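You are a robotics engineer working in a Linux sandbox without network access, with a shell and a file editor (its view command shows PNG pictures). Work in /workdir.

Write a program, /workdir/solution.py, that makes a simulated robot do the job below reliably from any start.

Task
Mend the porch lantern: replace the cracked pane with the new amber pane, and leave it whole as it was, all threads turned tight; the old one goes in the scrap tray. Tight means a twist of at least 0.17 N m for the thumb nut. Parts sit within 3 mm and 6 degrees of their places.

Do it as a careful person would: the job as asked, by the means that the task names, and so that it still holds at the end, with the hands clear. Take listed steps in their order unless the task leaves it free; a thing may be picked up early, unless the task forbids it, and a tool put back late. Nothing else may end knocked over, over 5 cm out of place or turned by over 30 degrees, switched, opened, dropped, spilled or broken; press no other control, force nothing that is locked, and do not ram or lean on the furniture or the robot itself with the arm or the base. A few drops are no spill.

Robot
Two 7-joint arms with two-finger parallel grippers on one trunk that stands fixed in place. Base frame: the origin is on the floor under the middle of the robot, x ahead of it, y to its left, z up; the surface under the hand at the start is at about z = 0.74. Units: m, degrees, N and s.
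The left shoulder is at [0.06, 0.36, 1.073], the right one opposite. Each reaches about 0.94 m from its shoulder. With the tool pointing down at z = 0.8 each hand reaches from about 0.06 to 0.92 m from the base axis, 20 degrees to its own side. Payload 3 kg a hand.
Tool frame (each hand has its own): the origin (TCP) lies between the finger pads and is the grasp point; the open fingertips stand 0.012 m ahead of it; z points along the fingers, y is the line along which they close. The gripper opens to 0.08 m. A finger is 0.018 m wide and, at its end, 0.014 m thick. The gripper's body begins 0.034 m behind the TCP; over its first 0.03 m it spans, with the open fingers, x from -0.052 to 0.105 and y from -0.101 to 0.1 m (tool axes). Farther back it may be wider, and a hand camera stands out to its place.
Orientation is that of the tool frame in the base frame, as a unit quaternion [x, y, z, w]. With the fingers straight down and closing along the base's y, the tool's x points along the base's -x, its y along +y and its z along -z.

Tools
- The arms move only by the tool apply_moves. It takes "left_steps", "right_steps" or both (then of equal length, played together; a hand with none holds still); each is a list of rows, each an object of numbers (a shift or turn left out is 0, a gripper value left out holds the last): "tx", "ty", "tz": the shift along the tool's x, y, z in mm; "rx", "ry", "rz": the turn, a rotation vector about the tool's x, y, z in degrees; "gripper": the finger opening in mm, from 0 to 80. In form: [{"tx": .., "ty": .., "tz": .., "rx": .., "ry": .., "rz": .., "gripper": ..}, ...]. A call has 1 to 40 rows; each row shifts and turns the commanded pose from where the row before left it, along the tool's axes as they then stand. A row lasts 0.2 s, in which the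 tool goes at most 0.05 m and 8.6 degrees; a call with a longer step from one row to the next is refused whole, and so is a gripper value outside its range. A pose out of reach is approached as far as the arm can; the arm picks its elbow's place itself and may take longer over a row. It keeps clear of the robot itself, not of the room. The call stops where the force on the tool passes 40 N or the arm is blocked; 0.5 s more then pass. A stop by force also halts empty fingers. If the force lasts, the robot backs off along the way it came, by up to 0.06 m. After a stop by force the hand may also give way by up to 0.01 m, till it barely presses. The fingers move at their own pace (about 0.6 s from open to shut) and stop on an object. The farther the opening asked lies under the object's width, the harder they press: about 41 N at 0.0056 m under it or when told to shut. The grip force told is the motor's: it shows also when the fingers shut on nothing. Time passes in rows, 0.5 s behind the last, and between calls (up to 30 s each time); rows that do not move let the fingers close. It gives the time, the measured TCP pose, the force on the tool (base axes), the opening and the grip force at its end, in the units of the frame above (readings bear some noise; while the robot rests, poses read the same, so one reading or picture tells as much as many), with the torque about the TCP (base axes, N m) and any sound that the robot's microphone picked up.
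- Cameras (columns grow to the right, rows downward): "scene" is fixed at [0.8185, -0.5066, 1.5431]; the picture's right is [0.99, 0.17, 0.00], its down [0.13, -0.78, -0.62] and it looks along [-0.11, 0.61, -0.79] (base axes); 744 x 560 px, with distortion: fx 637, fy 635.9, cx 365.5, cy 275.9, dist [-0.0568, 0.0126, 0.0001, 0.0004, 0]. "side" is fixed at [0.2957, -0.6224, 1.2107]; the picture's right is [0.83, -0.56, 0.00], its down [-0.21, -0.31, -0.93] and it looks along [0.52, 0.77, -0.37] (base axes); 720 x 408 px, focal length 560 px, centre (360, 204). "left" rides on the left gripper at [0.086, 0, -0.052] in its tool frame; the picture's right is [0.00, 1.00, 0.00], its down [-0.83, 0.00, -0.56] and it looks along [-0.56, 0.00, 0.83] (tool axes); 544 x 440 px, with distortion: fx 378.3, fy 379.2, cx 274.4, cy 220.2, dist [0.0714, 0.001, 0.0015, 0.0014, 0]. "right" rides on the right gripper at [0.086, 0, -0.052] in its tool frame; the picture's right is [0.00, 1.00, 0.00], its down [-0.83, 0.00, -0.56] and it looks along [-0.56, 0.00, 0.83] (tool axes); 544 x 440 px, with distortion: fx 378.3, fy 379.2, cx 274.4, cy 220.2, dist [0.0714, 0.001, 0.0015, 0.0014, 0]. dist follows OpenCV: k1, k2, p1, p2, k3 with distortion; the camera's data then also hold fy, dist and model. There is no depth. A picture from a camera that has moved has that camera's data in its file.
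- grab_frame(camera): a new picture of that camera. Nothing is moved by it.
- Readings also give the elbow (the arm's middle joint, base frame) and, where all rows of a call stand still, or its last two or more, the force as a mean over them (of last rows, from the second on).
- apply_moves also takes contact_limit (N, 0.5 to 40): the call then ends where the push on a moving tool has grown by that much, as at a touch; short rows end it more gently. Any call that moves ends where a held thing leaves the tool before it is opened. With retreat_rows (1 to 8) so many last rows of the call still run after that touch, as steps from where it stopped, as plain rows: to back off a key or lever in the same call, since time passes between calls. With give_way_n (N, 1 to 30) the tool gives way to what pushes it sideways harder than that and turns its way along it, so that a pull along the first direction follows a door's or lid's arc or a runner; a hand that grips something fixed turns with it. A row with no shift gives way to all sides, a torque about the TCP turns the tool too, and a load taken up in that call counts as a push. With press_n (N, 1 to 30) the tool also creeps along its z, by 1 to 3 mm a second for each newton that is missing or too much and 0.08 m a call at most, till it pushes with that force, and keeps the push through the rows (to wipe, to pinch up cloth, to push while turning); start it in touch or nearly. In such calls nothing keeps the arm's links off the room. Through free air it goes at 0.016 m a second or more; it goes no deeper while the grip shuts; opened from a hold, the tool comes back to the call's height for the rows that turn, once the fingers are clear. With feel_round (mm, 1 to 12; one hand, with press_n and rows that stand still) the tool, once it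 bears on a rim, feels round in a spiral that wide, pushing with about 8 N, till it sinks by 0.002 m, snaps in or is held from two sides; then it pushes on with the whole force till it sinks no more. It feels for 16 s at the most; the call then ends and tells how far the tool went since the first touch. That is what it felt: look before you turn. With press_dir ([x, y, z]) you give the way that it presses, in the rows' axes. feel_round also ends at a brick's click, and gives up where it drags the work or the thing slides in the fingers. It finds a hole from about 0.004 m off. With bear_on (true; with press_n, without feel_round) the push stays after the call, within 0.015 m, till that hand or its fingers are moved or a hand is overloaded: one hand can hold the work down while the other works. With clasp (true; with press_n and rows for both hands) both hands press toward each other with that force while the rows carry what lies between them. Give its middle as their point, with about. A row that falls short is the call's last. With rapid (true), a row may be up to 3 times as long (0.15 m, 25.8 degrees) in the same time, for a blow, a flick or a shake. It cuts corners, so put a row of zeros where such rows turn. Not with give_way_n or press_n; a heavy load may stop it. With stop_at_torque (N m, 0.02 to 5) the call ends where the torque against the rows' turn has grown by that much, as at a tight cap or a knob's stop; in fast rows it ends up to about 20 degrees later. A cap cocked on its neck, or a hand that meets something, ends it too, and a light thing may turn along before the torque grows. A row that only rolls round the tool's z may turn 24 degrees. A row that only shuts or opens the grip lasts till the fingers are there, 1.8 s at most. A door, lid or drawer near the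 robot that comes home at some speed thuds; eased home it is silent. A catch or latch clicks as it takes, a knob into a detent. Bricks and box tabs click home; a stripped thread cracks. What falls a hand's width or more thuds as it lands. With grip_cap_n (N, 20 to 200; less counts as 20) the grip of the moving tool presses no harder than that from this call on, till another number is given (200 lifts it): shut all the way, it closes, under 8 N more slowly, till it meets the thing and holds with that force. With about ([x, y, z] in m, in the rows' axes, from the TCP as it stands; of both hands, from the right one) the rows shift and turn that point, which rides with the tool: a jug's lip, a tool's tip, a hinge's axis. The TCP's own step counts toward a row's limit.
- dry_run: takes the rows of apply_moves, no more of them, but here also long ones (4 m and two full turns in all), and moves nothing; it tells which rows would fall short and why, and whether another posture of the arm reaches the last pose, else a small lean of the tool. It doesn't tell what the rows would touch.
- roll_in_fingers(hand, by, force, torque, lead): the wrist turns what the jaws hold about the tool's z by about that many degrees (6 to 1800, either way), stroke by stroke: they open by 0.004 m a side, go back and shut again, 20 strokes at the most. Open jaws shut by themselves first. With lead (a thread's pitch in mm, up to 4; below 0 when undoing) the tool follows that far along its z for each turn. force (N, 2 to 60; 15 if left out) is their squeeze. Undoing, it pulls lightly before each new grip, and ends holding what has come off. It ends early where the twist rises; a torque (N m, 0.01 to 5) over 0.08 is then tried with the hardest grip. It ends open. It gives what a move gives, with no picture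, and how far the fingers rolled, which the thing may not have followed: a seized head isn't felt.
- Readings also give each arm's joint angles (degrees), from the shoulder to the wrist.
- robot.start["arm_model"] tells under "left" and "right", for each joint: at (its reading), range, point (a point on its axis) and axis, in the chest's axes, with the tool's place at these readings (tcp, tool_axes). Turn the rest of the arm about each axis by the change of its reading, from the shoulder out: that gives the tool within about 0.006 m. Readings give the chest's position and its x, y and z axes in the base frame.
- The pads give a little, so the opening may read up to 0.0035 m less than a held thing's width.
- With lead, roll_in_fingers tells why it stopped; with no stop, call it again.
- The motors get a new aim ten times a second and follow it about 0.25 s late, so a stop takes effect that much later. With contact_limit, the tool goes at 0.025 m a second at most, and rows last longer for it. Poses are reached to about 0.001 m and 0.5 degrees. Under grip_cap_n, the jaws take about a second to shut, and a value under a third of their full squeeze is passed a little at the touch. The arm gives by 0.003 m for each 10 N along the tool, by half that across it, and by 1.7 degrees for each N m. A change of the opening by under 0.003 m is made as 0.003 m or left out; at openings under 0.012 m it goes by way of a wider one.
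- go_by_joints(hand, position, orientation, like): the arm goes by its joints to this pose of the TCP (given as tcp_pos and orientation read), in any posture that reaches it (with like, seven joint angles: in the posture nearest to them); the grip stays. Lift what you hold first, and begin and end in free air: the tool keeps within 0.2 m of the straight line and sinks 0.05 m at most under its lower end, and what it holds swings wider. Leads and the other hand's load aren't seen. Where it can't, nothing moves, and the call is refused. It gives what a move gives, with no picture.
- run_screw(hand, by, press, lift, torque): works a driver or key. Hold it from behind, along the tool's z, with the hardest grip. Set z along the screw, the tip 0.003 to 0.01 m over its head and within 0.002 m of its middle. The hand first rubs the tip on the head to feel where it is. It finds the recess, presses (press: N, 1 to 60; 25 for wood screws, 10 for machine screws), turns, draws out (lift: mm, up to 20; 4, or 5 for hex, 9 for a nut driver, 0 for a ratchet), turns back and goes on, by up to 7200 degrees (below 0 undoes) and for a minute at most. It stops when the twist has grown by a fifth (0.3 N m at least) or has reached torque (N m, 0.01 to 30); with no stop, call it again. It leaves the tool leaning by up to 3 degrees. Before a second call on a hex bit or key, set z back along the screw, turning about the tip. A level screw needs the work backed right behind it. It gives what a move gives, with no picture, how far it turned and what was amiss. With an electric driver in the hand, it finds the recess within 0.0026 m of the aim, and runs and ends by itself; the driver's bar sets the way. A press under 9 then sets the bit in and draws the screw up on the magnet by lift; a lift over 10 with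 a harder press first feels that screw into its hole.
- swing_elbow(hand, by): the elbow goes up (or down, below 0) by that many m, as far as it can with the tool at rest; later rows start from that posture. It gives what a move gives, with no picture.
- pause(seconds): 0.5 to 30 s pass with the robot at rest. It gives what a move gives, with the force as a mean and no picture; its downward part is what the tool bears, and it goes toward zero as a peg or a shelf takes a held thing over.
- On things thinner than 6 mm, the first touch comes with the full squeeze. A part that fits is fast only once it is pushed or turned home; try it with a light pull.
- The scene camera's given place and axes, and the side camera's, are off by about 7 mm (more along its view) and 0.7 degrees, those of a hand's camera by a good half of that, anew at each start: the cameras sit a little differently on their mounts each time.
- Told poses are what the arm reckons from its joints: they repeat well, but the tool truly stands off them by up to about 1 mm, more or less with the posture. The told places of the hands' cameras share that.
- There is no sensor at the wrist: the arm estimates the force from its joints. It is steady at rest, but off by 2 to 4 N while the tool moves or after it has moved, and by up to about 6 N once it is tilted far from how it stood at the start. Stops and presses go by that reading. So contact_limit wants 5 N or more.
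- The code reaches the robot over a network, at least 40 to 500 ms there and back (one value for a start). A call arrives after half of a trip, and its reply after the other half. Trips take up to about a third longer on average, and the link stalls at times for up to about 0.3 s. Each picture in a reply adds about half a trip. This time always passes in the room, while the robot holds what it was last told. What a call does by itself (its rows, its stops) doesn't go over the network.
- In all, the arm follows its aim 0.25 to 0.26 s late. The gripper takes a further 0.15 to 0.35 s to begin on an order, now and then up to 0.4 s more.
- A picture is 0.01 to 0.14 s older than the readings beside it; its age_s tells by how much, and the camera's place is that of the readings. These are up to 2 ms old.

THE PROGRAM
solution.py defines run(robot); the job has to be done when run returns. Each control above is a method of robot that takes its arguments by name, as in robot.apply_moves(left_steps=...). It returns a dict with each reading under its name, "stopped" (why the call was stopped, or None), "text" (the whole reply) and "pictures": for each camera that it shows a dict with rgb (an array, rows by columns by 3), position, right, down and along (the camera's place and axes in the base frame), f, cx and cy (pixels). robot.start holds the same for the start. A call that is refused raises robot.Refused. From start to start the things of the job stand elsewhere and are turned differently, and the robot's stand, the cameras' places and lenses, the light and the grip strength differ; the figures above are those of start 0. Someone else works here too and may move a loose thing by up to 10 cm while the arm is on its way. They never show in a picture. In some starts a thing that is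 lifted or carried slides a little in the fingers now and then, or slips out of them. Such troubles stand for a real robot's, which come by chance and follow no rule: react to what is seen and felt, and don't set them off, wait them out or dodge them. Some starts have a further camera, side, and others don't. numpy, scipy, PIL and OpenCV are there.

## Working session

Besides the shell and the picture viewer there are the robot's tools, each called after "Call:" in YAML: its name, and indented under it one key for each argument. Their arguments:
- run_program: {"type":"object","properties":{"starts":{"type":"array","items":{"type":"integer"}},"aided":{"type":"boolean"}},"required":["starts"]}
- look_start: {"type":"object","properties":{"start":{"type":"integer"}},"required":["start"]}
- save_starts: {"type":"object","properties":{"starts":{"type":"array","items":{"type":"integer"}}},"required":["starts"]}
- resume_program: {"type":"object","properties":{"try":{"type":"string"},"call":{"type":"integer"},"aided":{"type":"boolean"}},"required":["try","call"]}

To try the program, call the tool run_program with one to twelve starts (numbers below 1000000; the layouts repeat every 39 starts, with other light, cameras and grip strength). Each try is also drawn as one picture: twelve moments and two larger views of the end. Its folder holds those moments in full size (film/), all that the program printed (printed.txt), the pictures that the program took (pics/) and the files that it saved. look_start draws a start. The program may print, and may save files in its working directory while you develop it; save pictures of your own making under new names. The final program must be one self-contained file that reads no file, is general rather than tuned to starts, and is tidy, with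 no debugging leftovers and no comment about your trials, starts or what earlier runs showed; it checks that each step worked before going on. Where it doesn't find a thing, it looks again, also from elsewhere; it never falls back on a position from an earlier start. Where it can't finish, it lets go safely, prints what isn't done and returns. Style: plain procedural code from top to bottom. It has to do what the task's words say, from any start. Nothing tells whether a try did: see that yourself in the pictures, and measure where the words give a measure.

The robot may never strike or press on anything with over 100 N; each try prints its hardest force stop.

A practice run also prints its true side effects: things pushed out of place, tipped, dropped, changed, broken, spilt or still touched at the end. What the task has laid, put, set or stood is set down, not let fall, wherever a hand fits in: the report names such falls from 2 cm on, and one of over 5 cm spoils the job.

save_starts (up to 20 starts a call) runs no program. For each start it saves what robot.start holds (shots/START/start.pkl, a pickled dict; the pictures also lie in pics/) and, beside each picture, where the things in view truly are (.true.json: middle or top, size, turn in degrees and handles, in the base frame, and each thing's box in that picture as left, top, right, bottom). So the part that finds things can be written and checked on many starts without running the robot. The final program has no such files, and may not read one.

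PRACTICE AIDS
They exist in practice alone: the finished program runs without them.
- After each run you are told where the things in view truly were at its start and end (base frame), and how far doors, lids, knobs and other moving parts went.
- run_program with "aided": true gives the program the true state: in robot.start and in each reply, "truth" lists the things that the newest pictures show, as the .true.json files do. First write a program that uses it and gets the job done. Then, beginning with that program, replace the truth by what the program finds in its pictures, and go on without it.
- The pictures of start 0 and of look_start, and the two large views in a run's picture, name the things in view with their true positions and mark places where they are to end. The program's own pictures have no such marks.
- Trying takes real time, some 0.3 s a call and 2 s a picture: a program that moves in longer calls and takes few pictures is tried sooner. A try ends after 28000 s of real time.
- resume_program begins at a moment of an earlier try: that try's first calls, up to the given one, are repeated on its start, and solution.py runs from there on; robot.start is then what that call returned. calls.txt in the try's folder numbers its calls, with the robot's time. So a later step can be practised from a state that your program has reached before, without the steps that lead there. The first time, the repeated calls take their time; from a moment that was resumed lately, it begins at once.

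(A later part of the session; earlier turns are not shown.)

```bash
cd /workdir && cat src/job.py | sed -n 420,994p
```

```text
def centre_nut():
    """Grips the nut on the table anew from another side. True if it is then upright and centred in the fingers."""
    here, flat = tool("left")[0], reading("left", "gripper_width") > 0.019
    let_go("left", 36, 0.06)
    upright = see_nut(picture("left"), at(here, TABLE + 0.014, 0)) is not None
    move("left", here, contact_limit=10)
    for swing in (90, -90):
        spin("left", swing)
        if grip("left", 0) > 0.019:
            if not upright:
                turn_nut_over(flat and swing > 0)
            return upright
        grip("left", 36)
    let_go("left", 44)
    return False


def fetch_nut():
    """Leaves a nut in the left hand. One that lies awkwardly or out of reach is first put somewhere handier."""
    work, missed = state["work"], 0
    for _ in range(16):
        nut = find_nut()
        if nut is None:
            clear_roof()
            nut = find_nut()
        if nut is None:
            raise RuntimeError("a nut is not to be seen")
        state["nut"] = nut[:2]
        if apart(nut, state["lantern"]) < ELBOW_ROOM:
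            away = nut + (ELBOW_ROOM + 0.03) * heading(bearing(nut, state["lantern"]))
            move_lantern(at(free_place(nearest_hand(away), away[:2], 0.09, nut), *work[2:]))
        hand = "left" if reaches("left", *nut[:2]) and nut[1] > -0.28 else "right"
        displaced, facing = apart(state["lantern"], work) > 0.06, bearing(nut, state["lantern"])
        if hand == "right" or missed or displaced and apart(nut, work) < ELBOW_ROOM + 0.005:
            place = parking_place(work) if hand == "left" else free_place("left", work[:2] - (0.1, 0.18), 0.04, work)
            yaw = handy_yaw(hand, nut, facing + (0, 45, 0, 90, -22, 22, -67, 67)[missed % 8])
            missed = missed + 1 if grasp_loose_nut(hand, nut, TABLE + 0.015, yaw, 44) is None else 0
            if not missed and not park_nut(hand, place):
                clear_roof()
        elif displaced:
            move_lantern(work)
        elif grasp_loose_nut(hand, nut, TABLE + 0.015, handy_yaw(hand, nut, facing, span=105) - 45, 44) is None:
            missed = 1
        elif centre_nut():
            return
    raise RuntimeError("a nut could not be picked up")


def start_nut(index):
    """Sets a nut on that stud and gives it its first turn. True if it then sits there."""
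    fetch_nut()
    start = stroke_ends(stud_place(index, 0))[1]
    stud = None
    for _ in range(3):
        guess = stud_place(index, STUD_TOP)
        travel("left", at(guess, OVER_LANTERN), start)
        stud = see_stud(picture("left"), guess)
        if stud is not None or not holding("left"):
            break
        find_lantern("left")
    if stud is None and holding("left"):
        raise RuntimeError("a stud is not to be seen")
    if not holding("left") or not settle("left", at(stud, STUD_TOP + 0.024), start, within=0.0005) or not holding("left"):
        park_nut("left", state["nut"])
        return False
    move("left", at(stud, STUD_TOP + 0.006), start, contact_limit=8)
    if holding("left") and tool("left")[0][2] > STUD_TOP + 0.0135:
        feel_round("left", 3)
    if holding("left"):
        shift("left", -0.002 * UP)
        spin("left", -90, 6)
    state["nut"] = stud[:2]
    if abs(lantern_turn()) > 20:
        raise RuntimeError("a nut has jammed on its stud")
    return sits_on_stud(index)


def tighten(index):
    """Screws the nut down till the lantern turns along with it or the fingers keep slipping, both past the twist asked for."""
    start, stops = stroke_ends(stud_place(index, 0))[1], 0
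    run_nut(grasp_nut_on_stud(index, LOOSE_NUT_TOP, start), -(THREAD - 90 - 120))
    lantern_turn()
    for _ in range(16):
        grasp_nut_on_stud(index, NUT_TOP, start - 90)
        shift("left", -0.003 * UP)
        stops += spin("left", -45, 3, stop_at_torque=0.22)
        spin("left", -20, 2)
        if lantern_turn() < -8 or stops > 7:
            top = at(stud_place(index, 0), NUT_TOP, 0)
            nut = see_nut(look("left", top, -90, 0.12), top, 0.0029)
            return nut is not None and nut[2] < NUT_TOP + 0.0015
    return False


def put_nuts_on():
    for index in (1, 0):
        for _ in range(8):
            keep_lantern_near("left")
            if start_nut(index):
                break
            clear_roof()
        else:
            raise RuntimeError("a nut would not go on its stud")
        if not tighten(index):
            raise RuntimeError("a nut would not go tight on the roof")
        state["screwed"][index] = True


# The roof

def find_roof():
    """The roof on the lantern, seated or not, or on the table."""
    roof, lantern = state["roof"], state["lantern"]
    if apart(roof, lantern) < 0.13:
        found = see_loose_roof(look("right", lantern, 0, 0.2), at(lantern, POST_TOP + 0.006, roof[3]), 0.006)
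        if found is not None:
            return found
    guess = at(roof, TABLE, roof[3])
    found = see_loose_roof(look("right", guess, 0, 0.36), guess)
    guess = guess if found is None else at(found, TABLE, found[3])
    if apart(guess, lantern) < 0.165:
        draw_lantern_from(guess, (0, 90, 180, 270))
    return seek("right", see_loose_roof, guess, "the roof")


def turn_roof_over(roof, place):
    """Pinches the high edge of the upturned roof, stands it aslant on the opposite edge and lets it sink with its knob up."""
    hand, sides = nearest_hand(roof), [axes_of(roof) @ heading(yaw) for yaw in (0, 90, 180, 270)]
    edge = roof[:3] + ROOF_W / 2 * max(sides, key=lambda side: side[2])
    if apart(edge, state["lantern"]) < ELBOW_ROOM:
        draw_lantern_from(edge, (0, 90, 180, 270))
        return
    yaw = handy_yaw(hand, edge, bearing(roof, edge) + 90, 180)
    lean = np.array([15 * np.sign(heading(yaw + 90) @ (edge - roof[:3])), 0, 0])
    hold = edge + 0.01 * pointing_down(yaw, lean)[:, 2], yaw, lean
    if grasp(hand, lambda view, pose: pose, roof, lambda pose: hold, 50, (0.002, 0.03), 0.07) is None:
        return
    shift(hand, 0.07 * UP, step=0.006)
    yaw = handy_yaw(hand, place, bearing(place, state["lantern"]))
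    if holding(hand) and not travel(hand, at(place, LOW_WITH_PANE), yaw):
        move(hand, at(place, TABLE + 0.11), yaw, -3 * lean)
        shift(hand, -0.04 * UP, contact_limit=8)
    state["roof"] = at(tool(hand)[0], TABLE, yaw)
    grip(hand, 40)
    shift(hand, -0.04 * pointing_down(*tool(hand)[1:])[:, 2], step=0.004)


def park_roof(place):
    for _ in range(9):
        roof = state["roof"] = find_roof()
        on_table = roof[2] < TABLE + 0.06
        if on_table and len(roof) == 4 and apart(roof, place) < 0.02:
            return
        if axes_of(roof)[2, 2] < 0:
            turn_roof_over(roof, place)
            continue
        hand = nearest_hand(roof) if on_table else "right"
        outward = handy_yaw(hand, place, bearing(place, state["lantern"]))
        yaw = handy_yaw(hand, roof, bearing(roof, state["lantern"])) if on_table else outward
        if grasp_knob(hand, roof, yaw) is not None:
            if shift(hand, 0.02 * UP, step=0.005) and not holding(hand):
                let_go(hand, 64)
                continue
            set_down(hand, at(place, TABLE + KNOB), outward, 64)
            state["roof"] = at(tool(hand)[0], TABLE, roof[3] + tool(hand)[1] - yaw)
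    raise RuntimeError("the roof could not be set aside")


def roof_place():
    return free_place("right", state["work"][:2] + (-0.08, -0.185), 0.08, state["lantern"])


def take_roof_off():
    keep_lantern_near("right")
    state["roof"], state["roofed"] = state["lantern"], False
    park_roof(roof_place())


def roof_is_seated(roof):
    if len(roof) > 4 or abs(roof[2] - POST_TOP) > 0.002 or apart(roof, state["lantern"]) > 0.012:
        return False
    state["lantern"] = at(roof, POST_TOP, wrap(roof[3], state["lantern"][3], 180))
    for index in (0, 1):
        stud = stud_place(index, STUD_TOP)
        if see_stud(look("right", stud, 90, 0.12, 20), stud) is None:
            return False
    return True


def put_roof_on():
    for _ in range(12):
        roof = state["roof"] = find_roof()
        if roof_is_seated(roof):
            state["roofed"] = True
            return
        if len(roof) > 4 or roof[2] > TABLE + 0.01:
            park_roof(roof_place())
            continue
        hand = nearest_hand(roof)
        lantern = find_lantern(hand)
        first = handy_yaw(hand, roof, bearing(roof, lantern))
        roof = grasp_knob(hand, roof, first)
        if roof is None:
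            continue
        twist = roof[3] - first
        yaw = handy_yaw(hand, lantern, lantern[3] - twist, 180)
        travel(hand, at(lantern, OVER_LANTERN), yaw)
        here = tool(hand)[0]
        state["roof"] = at(here, POST_TOP, yaw + twist)
        if holding(hand):
            gripped = at(here, here[2] - KNOB, tool(hand)[1] + twist)
            held = see_held_roof(picture(hand), gripped)
            held = gripped if held is None else held
            goal = lantern[:3] + here - held[:3]
            yaw = tool(hand)[1] + wrap(lantern[3] - held[3], 0, 180)
            if settle(hand, goal + 0.018 * UP, yaw, within=0.0005):
                move(hand, goal - 0.004 * UP, yaw, contact_limit=8)
                if holding(hand) and tool(hand)[0][2] > goal[2] + 0.004:
                    feel_round(hand, 4)
        if holding(hand) and tool(hand)[0][2] > goal[2] + 0.016:
            shift(hand, -0.04 * UP, contact_limit=8)
        let_go(hand, 64)
    raise RuntimeError("the roof would not go on")


# A pane that has slipped out of the fingers

def find_loose_pane(guess, cracked):
    """The middle and axes of the cracked or the whole pane outside the lantern, on which two looks agree."""
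    lantern = state["lantern"]
    walls = [lantern + (0, 0, 0, state["side"] + yaw) for yaw in (-90, 0, 90)]
    views = [(guess, -90), (guess, 90)] + [(lantern[:3] + distance * heading(angle), yaw) for distance, angle, yaw in (
        (0.1, 0, 180), (0.25, 0, 0), (0.34, -50, 0), (0.25, 60, 0), (0.13, 180, 0), (0.2, -90, 90), (0.14, 90, -90))]
    for place, yaw in views:
        view = look(nearest_hand(place), at(place, TABLE), yaw, 0.36, 18)
        panes = [(pane, least) for least in WARMTHS for pane in see_loose_panes(view, walls, least)]
        for pane, least in sorted(panes, key=lambda pair: apart(pair[0], guess) + pair[1] / 10):
            normal = rotation(pane[3:])[:, 2]
            facing = bearing(normal * np.sign(normal @ (view["position"] - pane[:3])), (0, 0))
            if abs(normal[2]) > 0.8:
                facing = bearing(pane, lantern) if apart(pane, lantern) < 0.22 else 0
            view = look(nearest_hand(pane), pane, facing, 0.25)
            for seen in see_loose_panes(view, walls, least):
                axes = rotation(seen[3:])
                cracks = see_cracks(view, seen[:3], axes[:, 0], axes[:, 1], 0.36)
                if np.linalg.norm((seen - pane)[:3]) < 0.015 and cracks is not None and (cracks > CRACKED / 3) == cracked:
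                    return seen[:3], axes
    raise RuntimeError("the dropped pane is not to be seen")


def slide_pane(start, goal, yaw, swing=0.0, opening=70):
    """Presses the spread fingertips on the pane at the start and draws it to the goal."""
    hand = nearest_hand((start[:2] + goal[:2]) / 2)
    yaw = handy_yaw(hand, start, yaw)
    if not travel(hand, at(start, TABLE + 0.075), yaw, opening):
        move(hand, at(start, TABLE + 0.008), yaw, contact_limit=6)
        last = mid_yaw(hand, goal) + np.clip(yaw + swing - mid_yaw(hand, goal), -155, 155)
        move(hand, at(goal, tool(hand)[0][2]), last, step=0.008, press_n=8)
    shift(hand, 0.03 * UP)


def slide_pane_on(pane, spot):
    """Draws the flat pane one stretch on its way round the lantern to the spot, turning it. Gives where it should be then."""
    lantern, lane = state["lantern"][:3], spot[:3] + (0.1, 0.075, 0)
    distance, swing = apart(pane, lantern), wrap(spot[3] - pane[3], 0, 180)
    angle = wrap(bearing(lantern, pane), 0 if pane[1] < state["roof"][1] else 80)
    start, yaw = pane[:3], angle + 180
    if apart(pane, lane) < 0.14 and abs(swing) < 25:
        goal = spot
    elif apart(pane, lane) < 0.03:
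        goal = lane + (0.03, 0.1, 0)
    elif angle < -45:
        goal = lane
    elif distance > 0.24:
        goal, yaw, swing = lantern + 0.215 * heading(max(angle - 10, -20)), angle, 0.0
    else:
        next_angle = max(angle - 40, -52)
        goal, swing = lantern + 0.165 * heading(next_angle), next_angle - angle
        start = lantern + max(distance, 0.135) * heading(angle)
    slide_pane(start, goal[:2] + start[:2] - pane[:2], yaw, swing, 70 if apart(start, pane) < 0.005 else 24)
    return goal


def scoop_pane(pane):
    """Grips the pane by the end that hangs over the table's edge and holds it upright. Gives its foot in the tool's frame."""
    inward, yaw, level = heading(wrap(pane[3], 90, 180)), wrap(pane[3] - 90, 0, 180), np.array([-90.0, 0, 0])
    end = at(pane, TABLE + 0.0025) - (PANE_H / 2 - 0.022) * inward
    travel("right", end - 0.05 * inward + 0.2 * UP, yaw, 30)
    move("right", end - 0.05 * inward + 0.13 * UP, yaw, level)
    if not move("right", end - 0.05 * inward, yaw, level, contact_limit=10) and settle("right", end - 0.045 * inward, yaw, level):
        move("right", end, yaw, level, contact_limit=8)
        if not 0.001 < grip("right", 0) < 0.005:
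            grip("right", 30)
            shift("right", -0.05 * inward)
    shift("right", 0.02 * UP, step=0.005)
    inside = at(end + (0.11, 0.18, 0), LOW_WITH_PANE)
    move("right", inside if holding("right") else at(tool("right")[0], LOW_WITH_PANE), yaw)
    move("right", inside, yaw)
    return np.array([0, 0, PANE_H - 0.022])


def pick_up_pane(guess, cracked):
    """Takes up the dropped pane with the right hand. It is too wide for the jaws, so it is slid over the table's edge first.

    Gives its foot in the tool's frame, or None if it is the cracked one and could be slid into the tray.
    """
    spot = at(state["home"][:2] - (0.25, 0.4), TABLE, 80)
    view = look("right", spot[:3] - (0.05, 0, 0), -90, 0.27, 15)
    spot[1] = see_table_edge(view, spot[:3] - (0.05, 0, 0)) + PANE_H / 2 - 0.042
    pane = None
    for _ in range(16):
        if pane is None:
            guess, axes = find_loose_pane(guess, cracked)
            normal = axes[:, 2] * np.sign(axes[2, 2])
            downhill, tray = bearing((0, 0), normal), state["tray"]
            if cracked and apart(guess, tray) < 0.065:
                lead, swing = 0.012 * heading(downhill), wrap(tray[3] - bearing((0, 0), axes[:, 1]), 0, 180)
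                slide_pane(guess + lead, tray[:3] + lead, wrap(downhill, 0, 180), swing, 40)
                return None
            if normal[2] < 0.75:
                draw_lantern_from(guess, (180,))
                continue
            by_roof = apart(guess, state["roof"]) < 0.12
            if by_roof or guess[2] > TABLE + 0.006:
                away = bearing(state["roof"], guess) if by_roof else downhill
                if guess[1] > state["home"][1] + 0.13 and away > 0:
                    away = 170  # sideways off the stand, since other things stand behind it
                goal = np.maximum(guess + (0.08 if by_roof else 0.11) * heading(away), spot[:3] + (-0.16, 0, 0))
                slide_pane(guess + 0.02 * heading(away), goal, away + 180, opening=40)
                if by_roof:
                    continue
                guess = goal
        elif apart(pane, spot) < 0.007 and abs(wrap(pane[3] - spot[3], 0, 180)) < 9:
            return scoop_pane(pane)
        else:
            guess = slide_pane_on(pane, spot)
        facing = bearing(guess, state["lantern"]) if apart(guess, state["lantern"]) < 0.22 else 0
        pane = see_flat_pane(look(nearest_hand(guess), at(guess, TABLE), facing, 0.25, 20), guess)
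    raise RuntimeError("the dropped pane could not be picked up")


# The panes

def before_opening(distance, z):
    """The point that far outside the empty slots, and the yaw along them."""
    slot = pane_place(state["lantern"], z)
    return slot[:3] - distance * heading(slot[3]), slot[3] - 90


def carry_pane(hand, goal, yaw):
    """Takes the pane, if it is still held, straight to the goal, or else over the lantern if that is in the way."""
    way, yaw = np.linspace(tool(hand)[0], goal, 30), handy_yaw(hand, goal, yaw, 180)
    if holding(hand) and np.any((apart(way.T, state["lantern"]) < 0.115) & (way[:, 2] < OVER_WITH_PANE - 0.02)):
        travel(hand, goal, yaw)
    elif holding(hand):
        move(hand, goal, yaw, step=0.03)


def held_pane(hand, foot):
    """The middle of the held pane's lower edge in the tool's frame; foot is where it was at the grip."""
    position, yaw, _ = tool(hand)
    for aside in (0.0, 0.03, -0.03, 0.06):
        if aside and holding(hand):
            move(hand, position + aside * heading(0), yaw)
        here, yaw_now, lean = tool(hand)
        sight = see_pane_tip(picture(hand), here, pointing_down(yaw_now, lean)) if holding(hand) else None
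        if sight is not None:
            camera, way = sight
            corner = camera + way * (foot[0] + PANE_W / 2 - camera[0]) / way[0]
            if not corner[2] > foot[2] + 0.006:
                corner = camera + way * (foot[2] - camera[2]) / way[2]
            return corner - (PANE_W / 2, 0, 0)
    return None


def lay_in_tray(hand, tray, length):
    """Stands the held pane on the tray's floor and lets it sink back on one finger till it lies flat."""
    ahead = heading(wrap(tray[3], 0, 180))
    yaw, lean = handy_yaw(hand, tray, tray[3] + 90, 180), np.array([15.0, 0, 0])
    if pointing_down(yaw, lean)[:, 2] @ ahead < 0:
        lean = -lean
    along = pointing_down(yaw, lean)[:, 2]
    across = np.cos(np.radians(15)) * ahead + np.sin(np.radians(15)) * UP
    foot = at(tray, TABLE + 0.004) + 0.067 * ahead
    for rise, options in ((0.04, {"step": 0.02}), (-0.006, {"contact_limit": 8})):
        if holding(hand):
            move(hand, foot - length * along + rise * UP, yaw, lean, **options)
    if not holding(hand):
        return
    grip(hand, 14)
    move(hand, foot - 0.098 * along, yaw, lean, step=0.006)
    grip(hand, 70)
    for slope in np.radians([40, 50, 60, 70, 78]):
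        top = foot + PANE_H * (np.cos(slope) * UP - np.sin(slope) * ahead)
        move(hand, top + 0.033 * across + 0.006 * along, yaw, lean, step=0.006)
    shift(hand, -0.008 * ahead, step=0.002)
    shift(hand, 0.08 * UP)


def lies_in_tray(hand):
    view = look(hand, state["tray"], 0, 0.28)
    tray = state["tray"] = match(view, TRAY_RIM, state["tray"], 0.06, 20)[0]
    floor = patch(view, tray[:3] + 0.006 * UP, heading(tray[3]), heading(tray[3] + 90), (0.077, 0.062), 0.002)[0]
    rim = sample(view, project(view, placed(box(0.157, 0.127, 0.025, 0), tray)[None, :, :3]))
    return warm_share(floor) > 0.38 and warm_share(rim) < 0.05


def fetch_pane(lost_at, cracked):
    """Draws the pane out of the lantern's opening with the right hand, or else picks it up where it has dropped.

    Gives the middle of its lower edge in the tool's frame.
    """
    for opening in (36, 70, 70):
        if inspect_pane("right")[1] is None:
            break
        if grasp_wall(0, opening):
            shift("right", (OVER_WITH_PANE - tool("right")[0][2]) * UP, step=0.008)
            carry_pane("right", *before_opening(0.085, OVER_WITH_PANE))
            return np.array([0, 0, PANE_H - 0.018])
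    return pick_up_pane(lost_at, cracked)


def scrap_old_pane():
    hand, lost_at = "right", state["lantern"]
    state["tray"] = seek(hand, see_tray, at(state["home"][:2] + (0.02, -0.22), TABLE, 0), "the scrap tray")
    if not looks_cracked(hand):
        raise RuntimeError("the cracked pane is not where it was")
    for _ in range(7):
        foot, tray = fetch_pane(lost_at, True), state["tray"]
        for before in (0.14, 0.0):
            carry_pane(hand, at(tray[:3] - before * heading(wrap(tray[3], 0, 180)), LOW_WITH_PANE), tray[3] + 90)
        if holding(hand):
            seen = see_tray(picture(hand), tray)
            tray = state["tray"] = seek(hand, see_tray, tray, "the scrap tray") if seen is None else seen
            seen = held_pane(hand, foot)
            lay_in_tray(hand, tray, foot[2] + 0.01 if seen is None else seen[2])
        lost_at = tool(hand)[0]
        let_go(hand, 70)
        if lies_in_tray(hand):
            return
    raise RuntimeError("the cracked pane is not in the tray")


def take_new_pane():
    """Draws the new pane out of its stand. Gives the middle of its lower edge in the tool's frame."""
    def hold(pane):
        yaw = wrap(pane[3], 0, 180)
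        lean = np.array([pane[4] * np.sign(heading(yaw) @ heading(pane[3])), 0, 0])
        return pane[:3] + 0.024 * pointing_down(yaw, lean)[:, 2], yaw, lean

    for _ in range(5):
        pane = state["new pane"] = seek("left", see_new_pane, state["new pane"], "the new pane", 0.23)
        pane = grasp("left", see_new_pane, pane, hold, 30, (0.001, 0.005), 0.075)
        if pane is not None:
            position, yaw, lean = tool("left")
            axes = pointing_down(yaw, lean)
            foot = (pane[:3] - position) @ axes + (0, 0, PANE_H)
            shift("left", -0.06 * axes[:, 2], step=0.008)
            return foot
    raise RuntimeError("the new pane could not be taken from its stand")


def regrip_pane(hand, length):
    """Stands the held pane on the table to set it straight, and grips it anew. Gives its foot in the tool's frame."""
    lantern = state["lantern"]
    place = free_place(hand, lantern[:2] + (0.2, -0.05 if hand == "right" else 0), 0.05, lantern)
    yaw = handy_yaw(hand, place, bearing(lantern, place) + 90, 180)
    if not travel(hand, at(place, TABLE + length + 0.03), yaw):
        move(hand, at(place, TABLE + length - 0.008), yaw, contact_limit=8)
    if holding(hand):
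        grip(hand, 13)
        settle(hand, at(place, TABLE + PANE_H - 0.024), yaw)
        grip(hand, 0)
        length = tool(hand)[0][2] - TABLE
        shift(hand, 0.04 * UP)
    return np.array([np.nan, 0, length])


def lower_into_slots(hand, foot):
    """Lines the held pane up with its slots and lowers it to its seat. False if it catches on the way."""
    for height, descend in ((STUD_TOP + 0.03, False), (POST_TOP + 0.005, True)):
        for checked in (False, True):
            slot = pane_place(state["lantern"], height)
            yaw = handy_yaw(hand, slot, slot[3] - 90, 180)
            goal = slot[:3] - pointing_down(yaw) @ foot
            if descend and not checked and move(hand, goal, yaw, contact_limit=7):
                return False
            if not settle(hand, goal, yaw, within=0.0004) or not holding(hand):
                return False
            if not checked:
                seen = see_frame(picture(hand), state["lantern"])
                if seen is None or apart(seen, state["lantern"]) > 0.008:
                    return False
                state["lantern"] = seen
    shift(hand, -0.007 * UP, step=0.002)
    wiggle = [(0, 1), (0, -1), (0, -1), (0, 1), (1, 1), (0, -1), (0, -1), (-1, 0), (-1, 0), (0, 1), (0, 1), (1, -1)]
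    play(hand, [{"tx": along, "ty": 1.6 * across} for along, across in wiggle])
    if shift(hand, -0.012 * UP, contact_limit=7):
        return False
    shift(hand, (max(SEAT + foot[2] - 0.002, STUD_TOP - 0.032) - tool(hand)[0][2]) * UP, contact_limit=12)
    return True


def retake_wedged_pane(hand):
    """Grips anew a pane that has slipped and sticks up out of its slots. False if there is none."""
    slot = pane_place(state["lantern"], POST_TOP + 0.035)
    if apart(tool(hand)[0], slot) > 0.06:
        return False
    let_go(hand, 44, OVER_WITH_PANE + 0.01 - tool(hand)[0][2])
    if see_cracks(look(hand, slot, slot[3] + 180, 0.22), slot[:3], heading(slot[3] + 90), UP) is None:
        return False
    yaw = handy_yaw(hand, slot, slot[3] - 90, 180)
    travel(hand, at(slot, OVER_WITH_PANE), yaw)
    move(hand, at(slot, STUD_TOP + 0.015), yaw, contact_limit=6)
    return 0.001 < grip(hand, 0) < 0.005


def pane_is_seated(hand):
    view, cracks = inspect_pane(hand)
    top = pane_place(state["lantern"], SEAT + PANE_H) + (0, 0, 0, 90)
    seen = see_pane_top(view, [top])
    return cracks is not None and seen is not None and abs((seen - top)[:3] @ heading(top[3] + 90)) < 0.002


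def fit_new_pane():
    state["new pane"] = at(state["home"][:2] + (0, 0.16), TABLE + 0.127, 0)
    find_lantern("left")
    hand, foot, catches = "left", take_new_pane(), 0
    for _ in range(12):
        carry_pane(hand, *before_opening(0.085, OVER_WITH_PANE))
        seen, aside = held_pane(hand, foot), (0, 0.0013, -0.0013)[catches % 3]
        lowered = seen is not None and lower_into_slots(hand, seen + (aside, 0, 0))
        if not lowered and (holding(hand) or retake_wedged_pane(hand)):
            catches += 1
            shift(hand, (OVER_WITH_PANE - tool(hand)[0][2]) * UP, step=0.008)
            find_lantern(hand)
            foot = regrip_pane(hand, foot[2] if seen is None else seen[2])
            continue
        lost_at = tool(hand)[0]
        let_go(hand, 24)
        if pane_is_seated(hand):
            return
        stand = state["new pane"]
        if apart(lost_at, stand) < 0.05 and see_new_pane(look("left", stand, 0, 0.23), stand) is not None:
            hand, foot = "left", take_new_pane()
        else:
            hand, foot = "right", fetch_pane(lost_at, False)
    raise RuntimeError("the new pane would not go into its slots")


# The job

def withdraw():
    """Sets down whatever is still held and takes both hands clear."""
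    for hand in sorted(REST, key=lambda name: name != state["working"]):
        if holding(hand):
            shift(hand, (TABLE + 0.012 - tool(hand)[0][2]) * UP, contact_limit=8)
            let_go(hand, reading(hand, "gripper_width") * 1000 + 12)
        rest(hand)


def run(robot):
    state.clear()
    state.update(robot=robot, now=robot.start, mounts={}, shut={"left": False, "right": False}, working=None,
                 lantern=at(AHEAD, POST_TOP, 0), roofed=True, screwed=[True, True], parked=[])
    steps = [bring_lantern_near, find_cracked_pane, take_nuts_off, take_roof_off, scrap_old_pane,
             fit_new_pane, put_roof_on, put_nuts_on, put_lantern_back]
    try:
        while steps:
            steps[0]()
            steps.pop(0)
        print("The lantern is mended.")
    except Exception as trouble:
        print(f"Stopped, as {trouble}. Not done:", ", ".join(step.__name__.replace("_", " ") for step in steps))
    withdraw()
```

```bash
cd /workdir && cat src/motion.py
```

```text
"""Mends the porch lantern: thumb nuts and roof off, cracked pane into the tray, new pane in, roof and nuts on.

Lengths are in m, angles in degrees and finger openings in mm. A pose is (x, y, z, yaw) in the base frame;
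that of a tilted thing goes on with a rotation about its own x and y.
"""
import cv2
import numpy as np
from scipy.ndimage import map_coordinates
from scipy.optimize import least_squares
from scipy.spatial.transform import Rotation

TABLE = 0.74
SEAT, POST_TOP, ROOF_TOP, STUD_TOP, NUT_TOP = TABLE + np.array([0.018, 0.138, 0.142, 0.151, 0.156])
LOOSE_NUT_TOP = NUT_TOP + 0.0059
PANE_W, PANE_H, PANE_T = 0.083, 0.119, 0.003
ROOF_W = 0.1286
SIDE = 0.046  # from the lantern's middle to its panes and studs
KNOB = 0.038  # the grip on the knob, above the roof's underside
NUT_GRIP = TABLE + 0.1615  # the lowest grip on a nut at which the gripper's body clears the knob
THREAD = 2190  # a nut's turn from tight to free
LAST_TURN = 170  # the part of it that is undone under a pull
STROKE = 288
OVER_LANTERN, OVER_WITH_PANE, LOW_WITH_PANE = TABLE + np.array([0.22, 0.29, 0.17])
ELBOW_ROOM = 0.19  # from the lantern's middle to where a hand can work on the table
AHEAD = (0.72, 0.05)  # the table ahead of the robot, where the search for the lantern begins
SHOULDER = {"left": np.array([0.06, 0.36]), "right": np.array([0.06, -0.36])}
NEAR, FAR = 0.315, 0.78  # a hand's reach from its shoulder with the fingers down
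REST = {"left": np.array([0.44, 0.62, 1.12]), "right": np.array([0.48, -0.6, 1.12])}
UP = np.array([0.0, 0.0, 1.0])
UPRIGHT = np.zeros(3)

state = {}


# Geometry

def wrap(angle, near=0.0, period=360.0):
    return (angle - near + period / 2) % period - period / 2 + near


def heading(yaw):
    return np.array([np.cos(np.radians(yaw)), np.sin(np.radians(yaw)), 0.0])


def turn(yaw):
    return np.column_stack([heading(yaw), heading(yaw + 90), UP])


def rotation(vector):
    return Rotation.from_rotvec(vector, degrees=True).as_matrix()


def axes_of(pose):
    return turn(pose[3]) @ rotation([*pose[4:], 0]) if len(pose) > 4 else turn(pose[3])


def at(xy, *rest):
    return np.array([xy[0], xy[1], *rest], float)


def apart(a, b):
    return np.hypot(a[0] - b[0], a[1] - b[1])


def bearing(a, b):
    return np.degrees(np.arctan2(b[1] - a[1], b[0] - a[0]))


def pointing_down(yaw, lean=UPRIGHT):
    """The tool's axes with the fingers down and the camera looking towards the yaw."""
    return turn(yaw) @ np.diag([-1.0, 1.0, -1.0]) @ rotation(lean)


def nearest_hand(place):
    """The hand nearest to the place, unless its arm cannot fold that far."""
    return min(SHOULDER, key=lambda hand: (apart(SHOULDER[hand], place) < NEAR, apart(SHOULDER[hand], place)))


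def reaches(hand, x, y):
    distance = apart(SHOULDER[hand], (x, y))
    return (distance > NEAR) & (distance < FAR)


def mid_yaw(hand, place):
    """The middle of the wrist's range at that place."""
    return bearing(SHOULDER[hand], place) + (-45 if hand == "left" else 45)


def handy_yaw(hand, place, yaw, period=360.0, span=150.0):
    middle = mid_yaw(hand, place)
    return np.clip(wrap(yaw, middle, period), middle - span, middle + span)


# Moving the hands. The moves return True if they were stopped.

def reading(hand, name):
    return state["now"][hand + "_" + name]


def tool(hand):
    """The tool's position, its yaw as far as the wrist is wound, and its lean."""
    position = np.array(reading(hand, "tcp_pos"), float)
    axes = Rotation.from_quat(reading(hand, "orientation")).as_matrix()
    wrist = reading(hand, "joint angles")[6] * (1 if hand == "left" else -1)
    yaw = np.degrees(np.arctan2(-axes[0, 1] - axes[1, 0], axes[1, 1] - axes[0, 0]))
    yaw = wrap(yaw, wrist + bearing(SHOULDER[hand], position))
    return position, yaw, Rotation.from_matrix(pointing_down(yaw).T @ axes).as_rotvec(degrees=True)


def play(hand, rows, **options):
    rows = [{key: float(value) for key, value in row.items()} for row in rows]
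    for first in range(0, len(rows), 40):
        state["now"] = state["robot"].apply_moves(**{hand + "_steps": rows[first:first + 40]}, **options)
        if state["now"]["stopped"]:
            return True
    return False


def move(hand, position, yaw=None, lean=UPRIGHT, step=0.04, opening=None, **options):
    start, first_yaw, first_lean = tool(hand)
    way, swing, tip = position - start, 0.0 if yaw is None else yaw - first_yaw, lean - first_lean
    count = int(max(np.linalg.norm(way) / step, np.hypot(swing, np.linalg.norm(tip)) / 7.5)) + 1
    rows, axes = [], pointing_down(first_yaw, first_lean)
    for part in np.arange(1, count + 1) / count:
        goal = pointing_down(first_yaw + part * swing, first_lean + part * tip)
        values = [*axes.T @ way * 1000 / count, *Rotation.from_matrix(axes.T @ goal).as_rotvec(degrees=True)]
        rows.append(dict(zip(("tx", "ty", "tz", "rx", "ry", "rz"), values)))
        axes = goal
    if opening is not None:
        rows[0]["gripper"] = opening
    return play(hand, rows, **options)


def settle(hand, position, yaw, lean=UPRIGHT, within=0.0007, **options):
    """Goes to the pose and corrects what is left. True if the tool is there."""
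    if move(hand, position, yaw, lean, **options):
        return False
    for _ in range(8):
        here, yaw_now, lean_now = tool(hand)
        if np.linalg.norm(here - position) < within and np.linalg.norm([yaw_now - yaw, *lean_now - lean]) < 0.45:
            return True
        if move(hand, here + 0.6 * (position - here), yaw_now + 0.6 * (yaw - yaw_now), lean_now + 0.6 * (lean - lean_now)):
            return False
    return np.linalg.norm(tool(hand)[0] - position) < 0.003


def shift(hand, by, step=0.02, **options):
    count = int(np.linalg.norm(by) / step) + 1
    values = pointing_down(*tool(hand)[1:]).T @ by * 1000 / count
    return play(hand, [dict(zip(("tx", "ty", "tz"), values))] * count, **options)


def spin(hand, degrees, rate=24.0, **options):
    """Rolls the tool about its own axis, anticlockwise from above."""
    count = int(abs(degrees) / rate - 1e-6) + 1
    return play(hand, [{"rz": -degrees / count}] * count, **options)


def feel_round(hand, width):
    play(hand, [{}] * 3, press_n=8, feel_round=width)


def grip(hand, opening):
    play(hand, [{"gripper": opening}])
    state["shut"][hand] = opening == 0
    return reading(hand, "gripper_width")


def holding(hand):
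    return state["shut"][hand] and reading(hand, "gripper_width") > 0.001


def let_go(hand, opening, rise=0.04):
    grip(hand, opening)
    shift(hand, rise * UP)


def safe_height(hand):
    return OVER_WITH_PANE if holding(hand) and reading(hand, "gripper_width") < 0.006 else OVER_LANTERN


def straighten(hand):
    """Brings the elbow back over the arm once it has wandered, so that the wrist has its full range."""
    joints = reading(hand, "joint angles")
    if abs(joints[2]) < 40 and abs(joints[1] * np.sin(np.radians(joints[2]))) < 12:
        return
    here, yaw, _ = tool(hand)
    move(hand, at(here, max(here[2], OVER_WITH_PANE)), yaw)
    sense, ahead = 1 if hand == "left" else -1, bearing(SHOULDER[hand], here)
    like = [-sense * ahead, joints[1] * np.cos(np.radians(joints[2])), 0, joints[3], 0, joints[5], sense * (yaw - ahead)]
    try:
        state["now"] = state["robot"].go_by_joints(hand=hand, position=reading(hand, "tcp_pos"),
                                                   orientation=reading(hand, "orientation"), like=[float(a) for a in like])
    except state["robot"].Refused:
        state["now"] = state["robot"].swing_elbow(hand=hand, by=0.1)


def travel(hand, position, yaw, opening=None):
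    """Up, across and down, once the other hand is out of the way."""
    if state["working"] not in (None, hand):
        rest(state["working"])
    state["working"] = hand
    if opening is not None:
        state["shut"][hand] = False
    if not holding(hand):
        straighten(hand)
    here, yaw_now, _ = tool(hand)
    safe, step = safe_height(hand), 0.03 if holding(hand) else 0.045
    if here[2] < safe - 0.005 and move(hand, at(here, safe), yaw_now, step=step):
        return True
    if move(hand, at(position, max(position[2], safe)), yaw, step=step, opening=opening):
        return True
    return position[2] < safe - 0.005 and move(hand, position, yaw, contact_limit=12)


def rest(hand):
    travel(hand, REST[hand], 0.0)
    state["working"] = None
```

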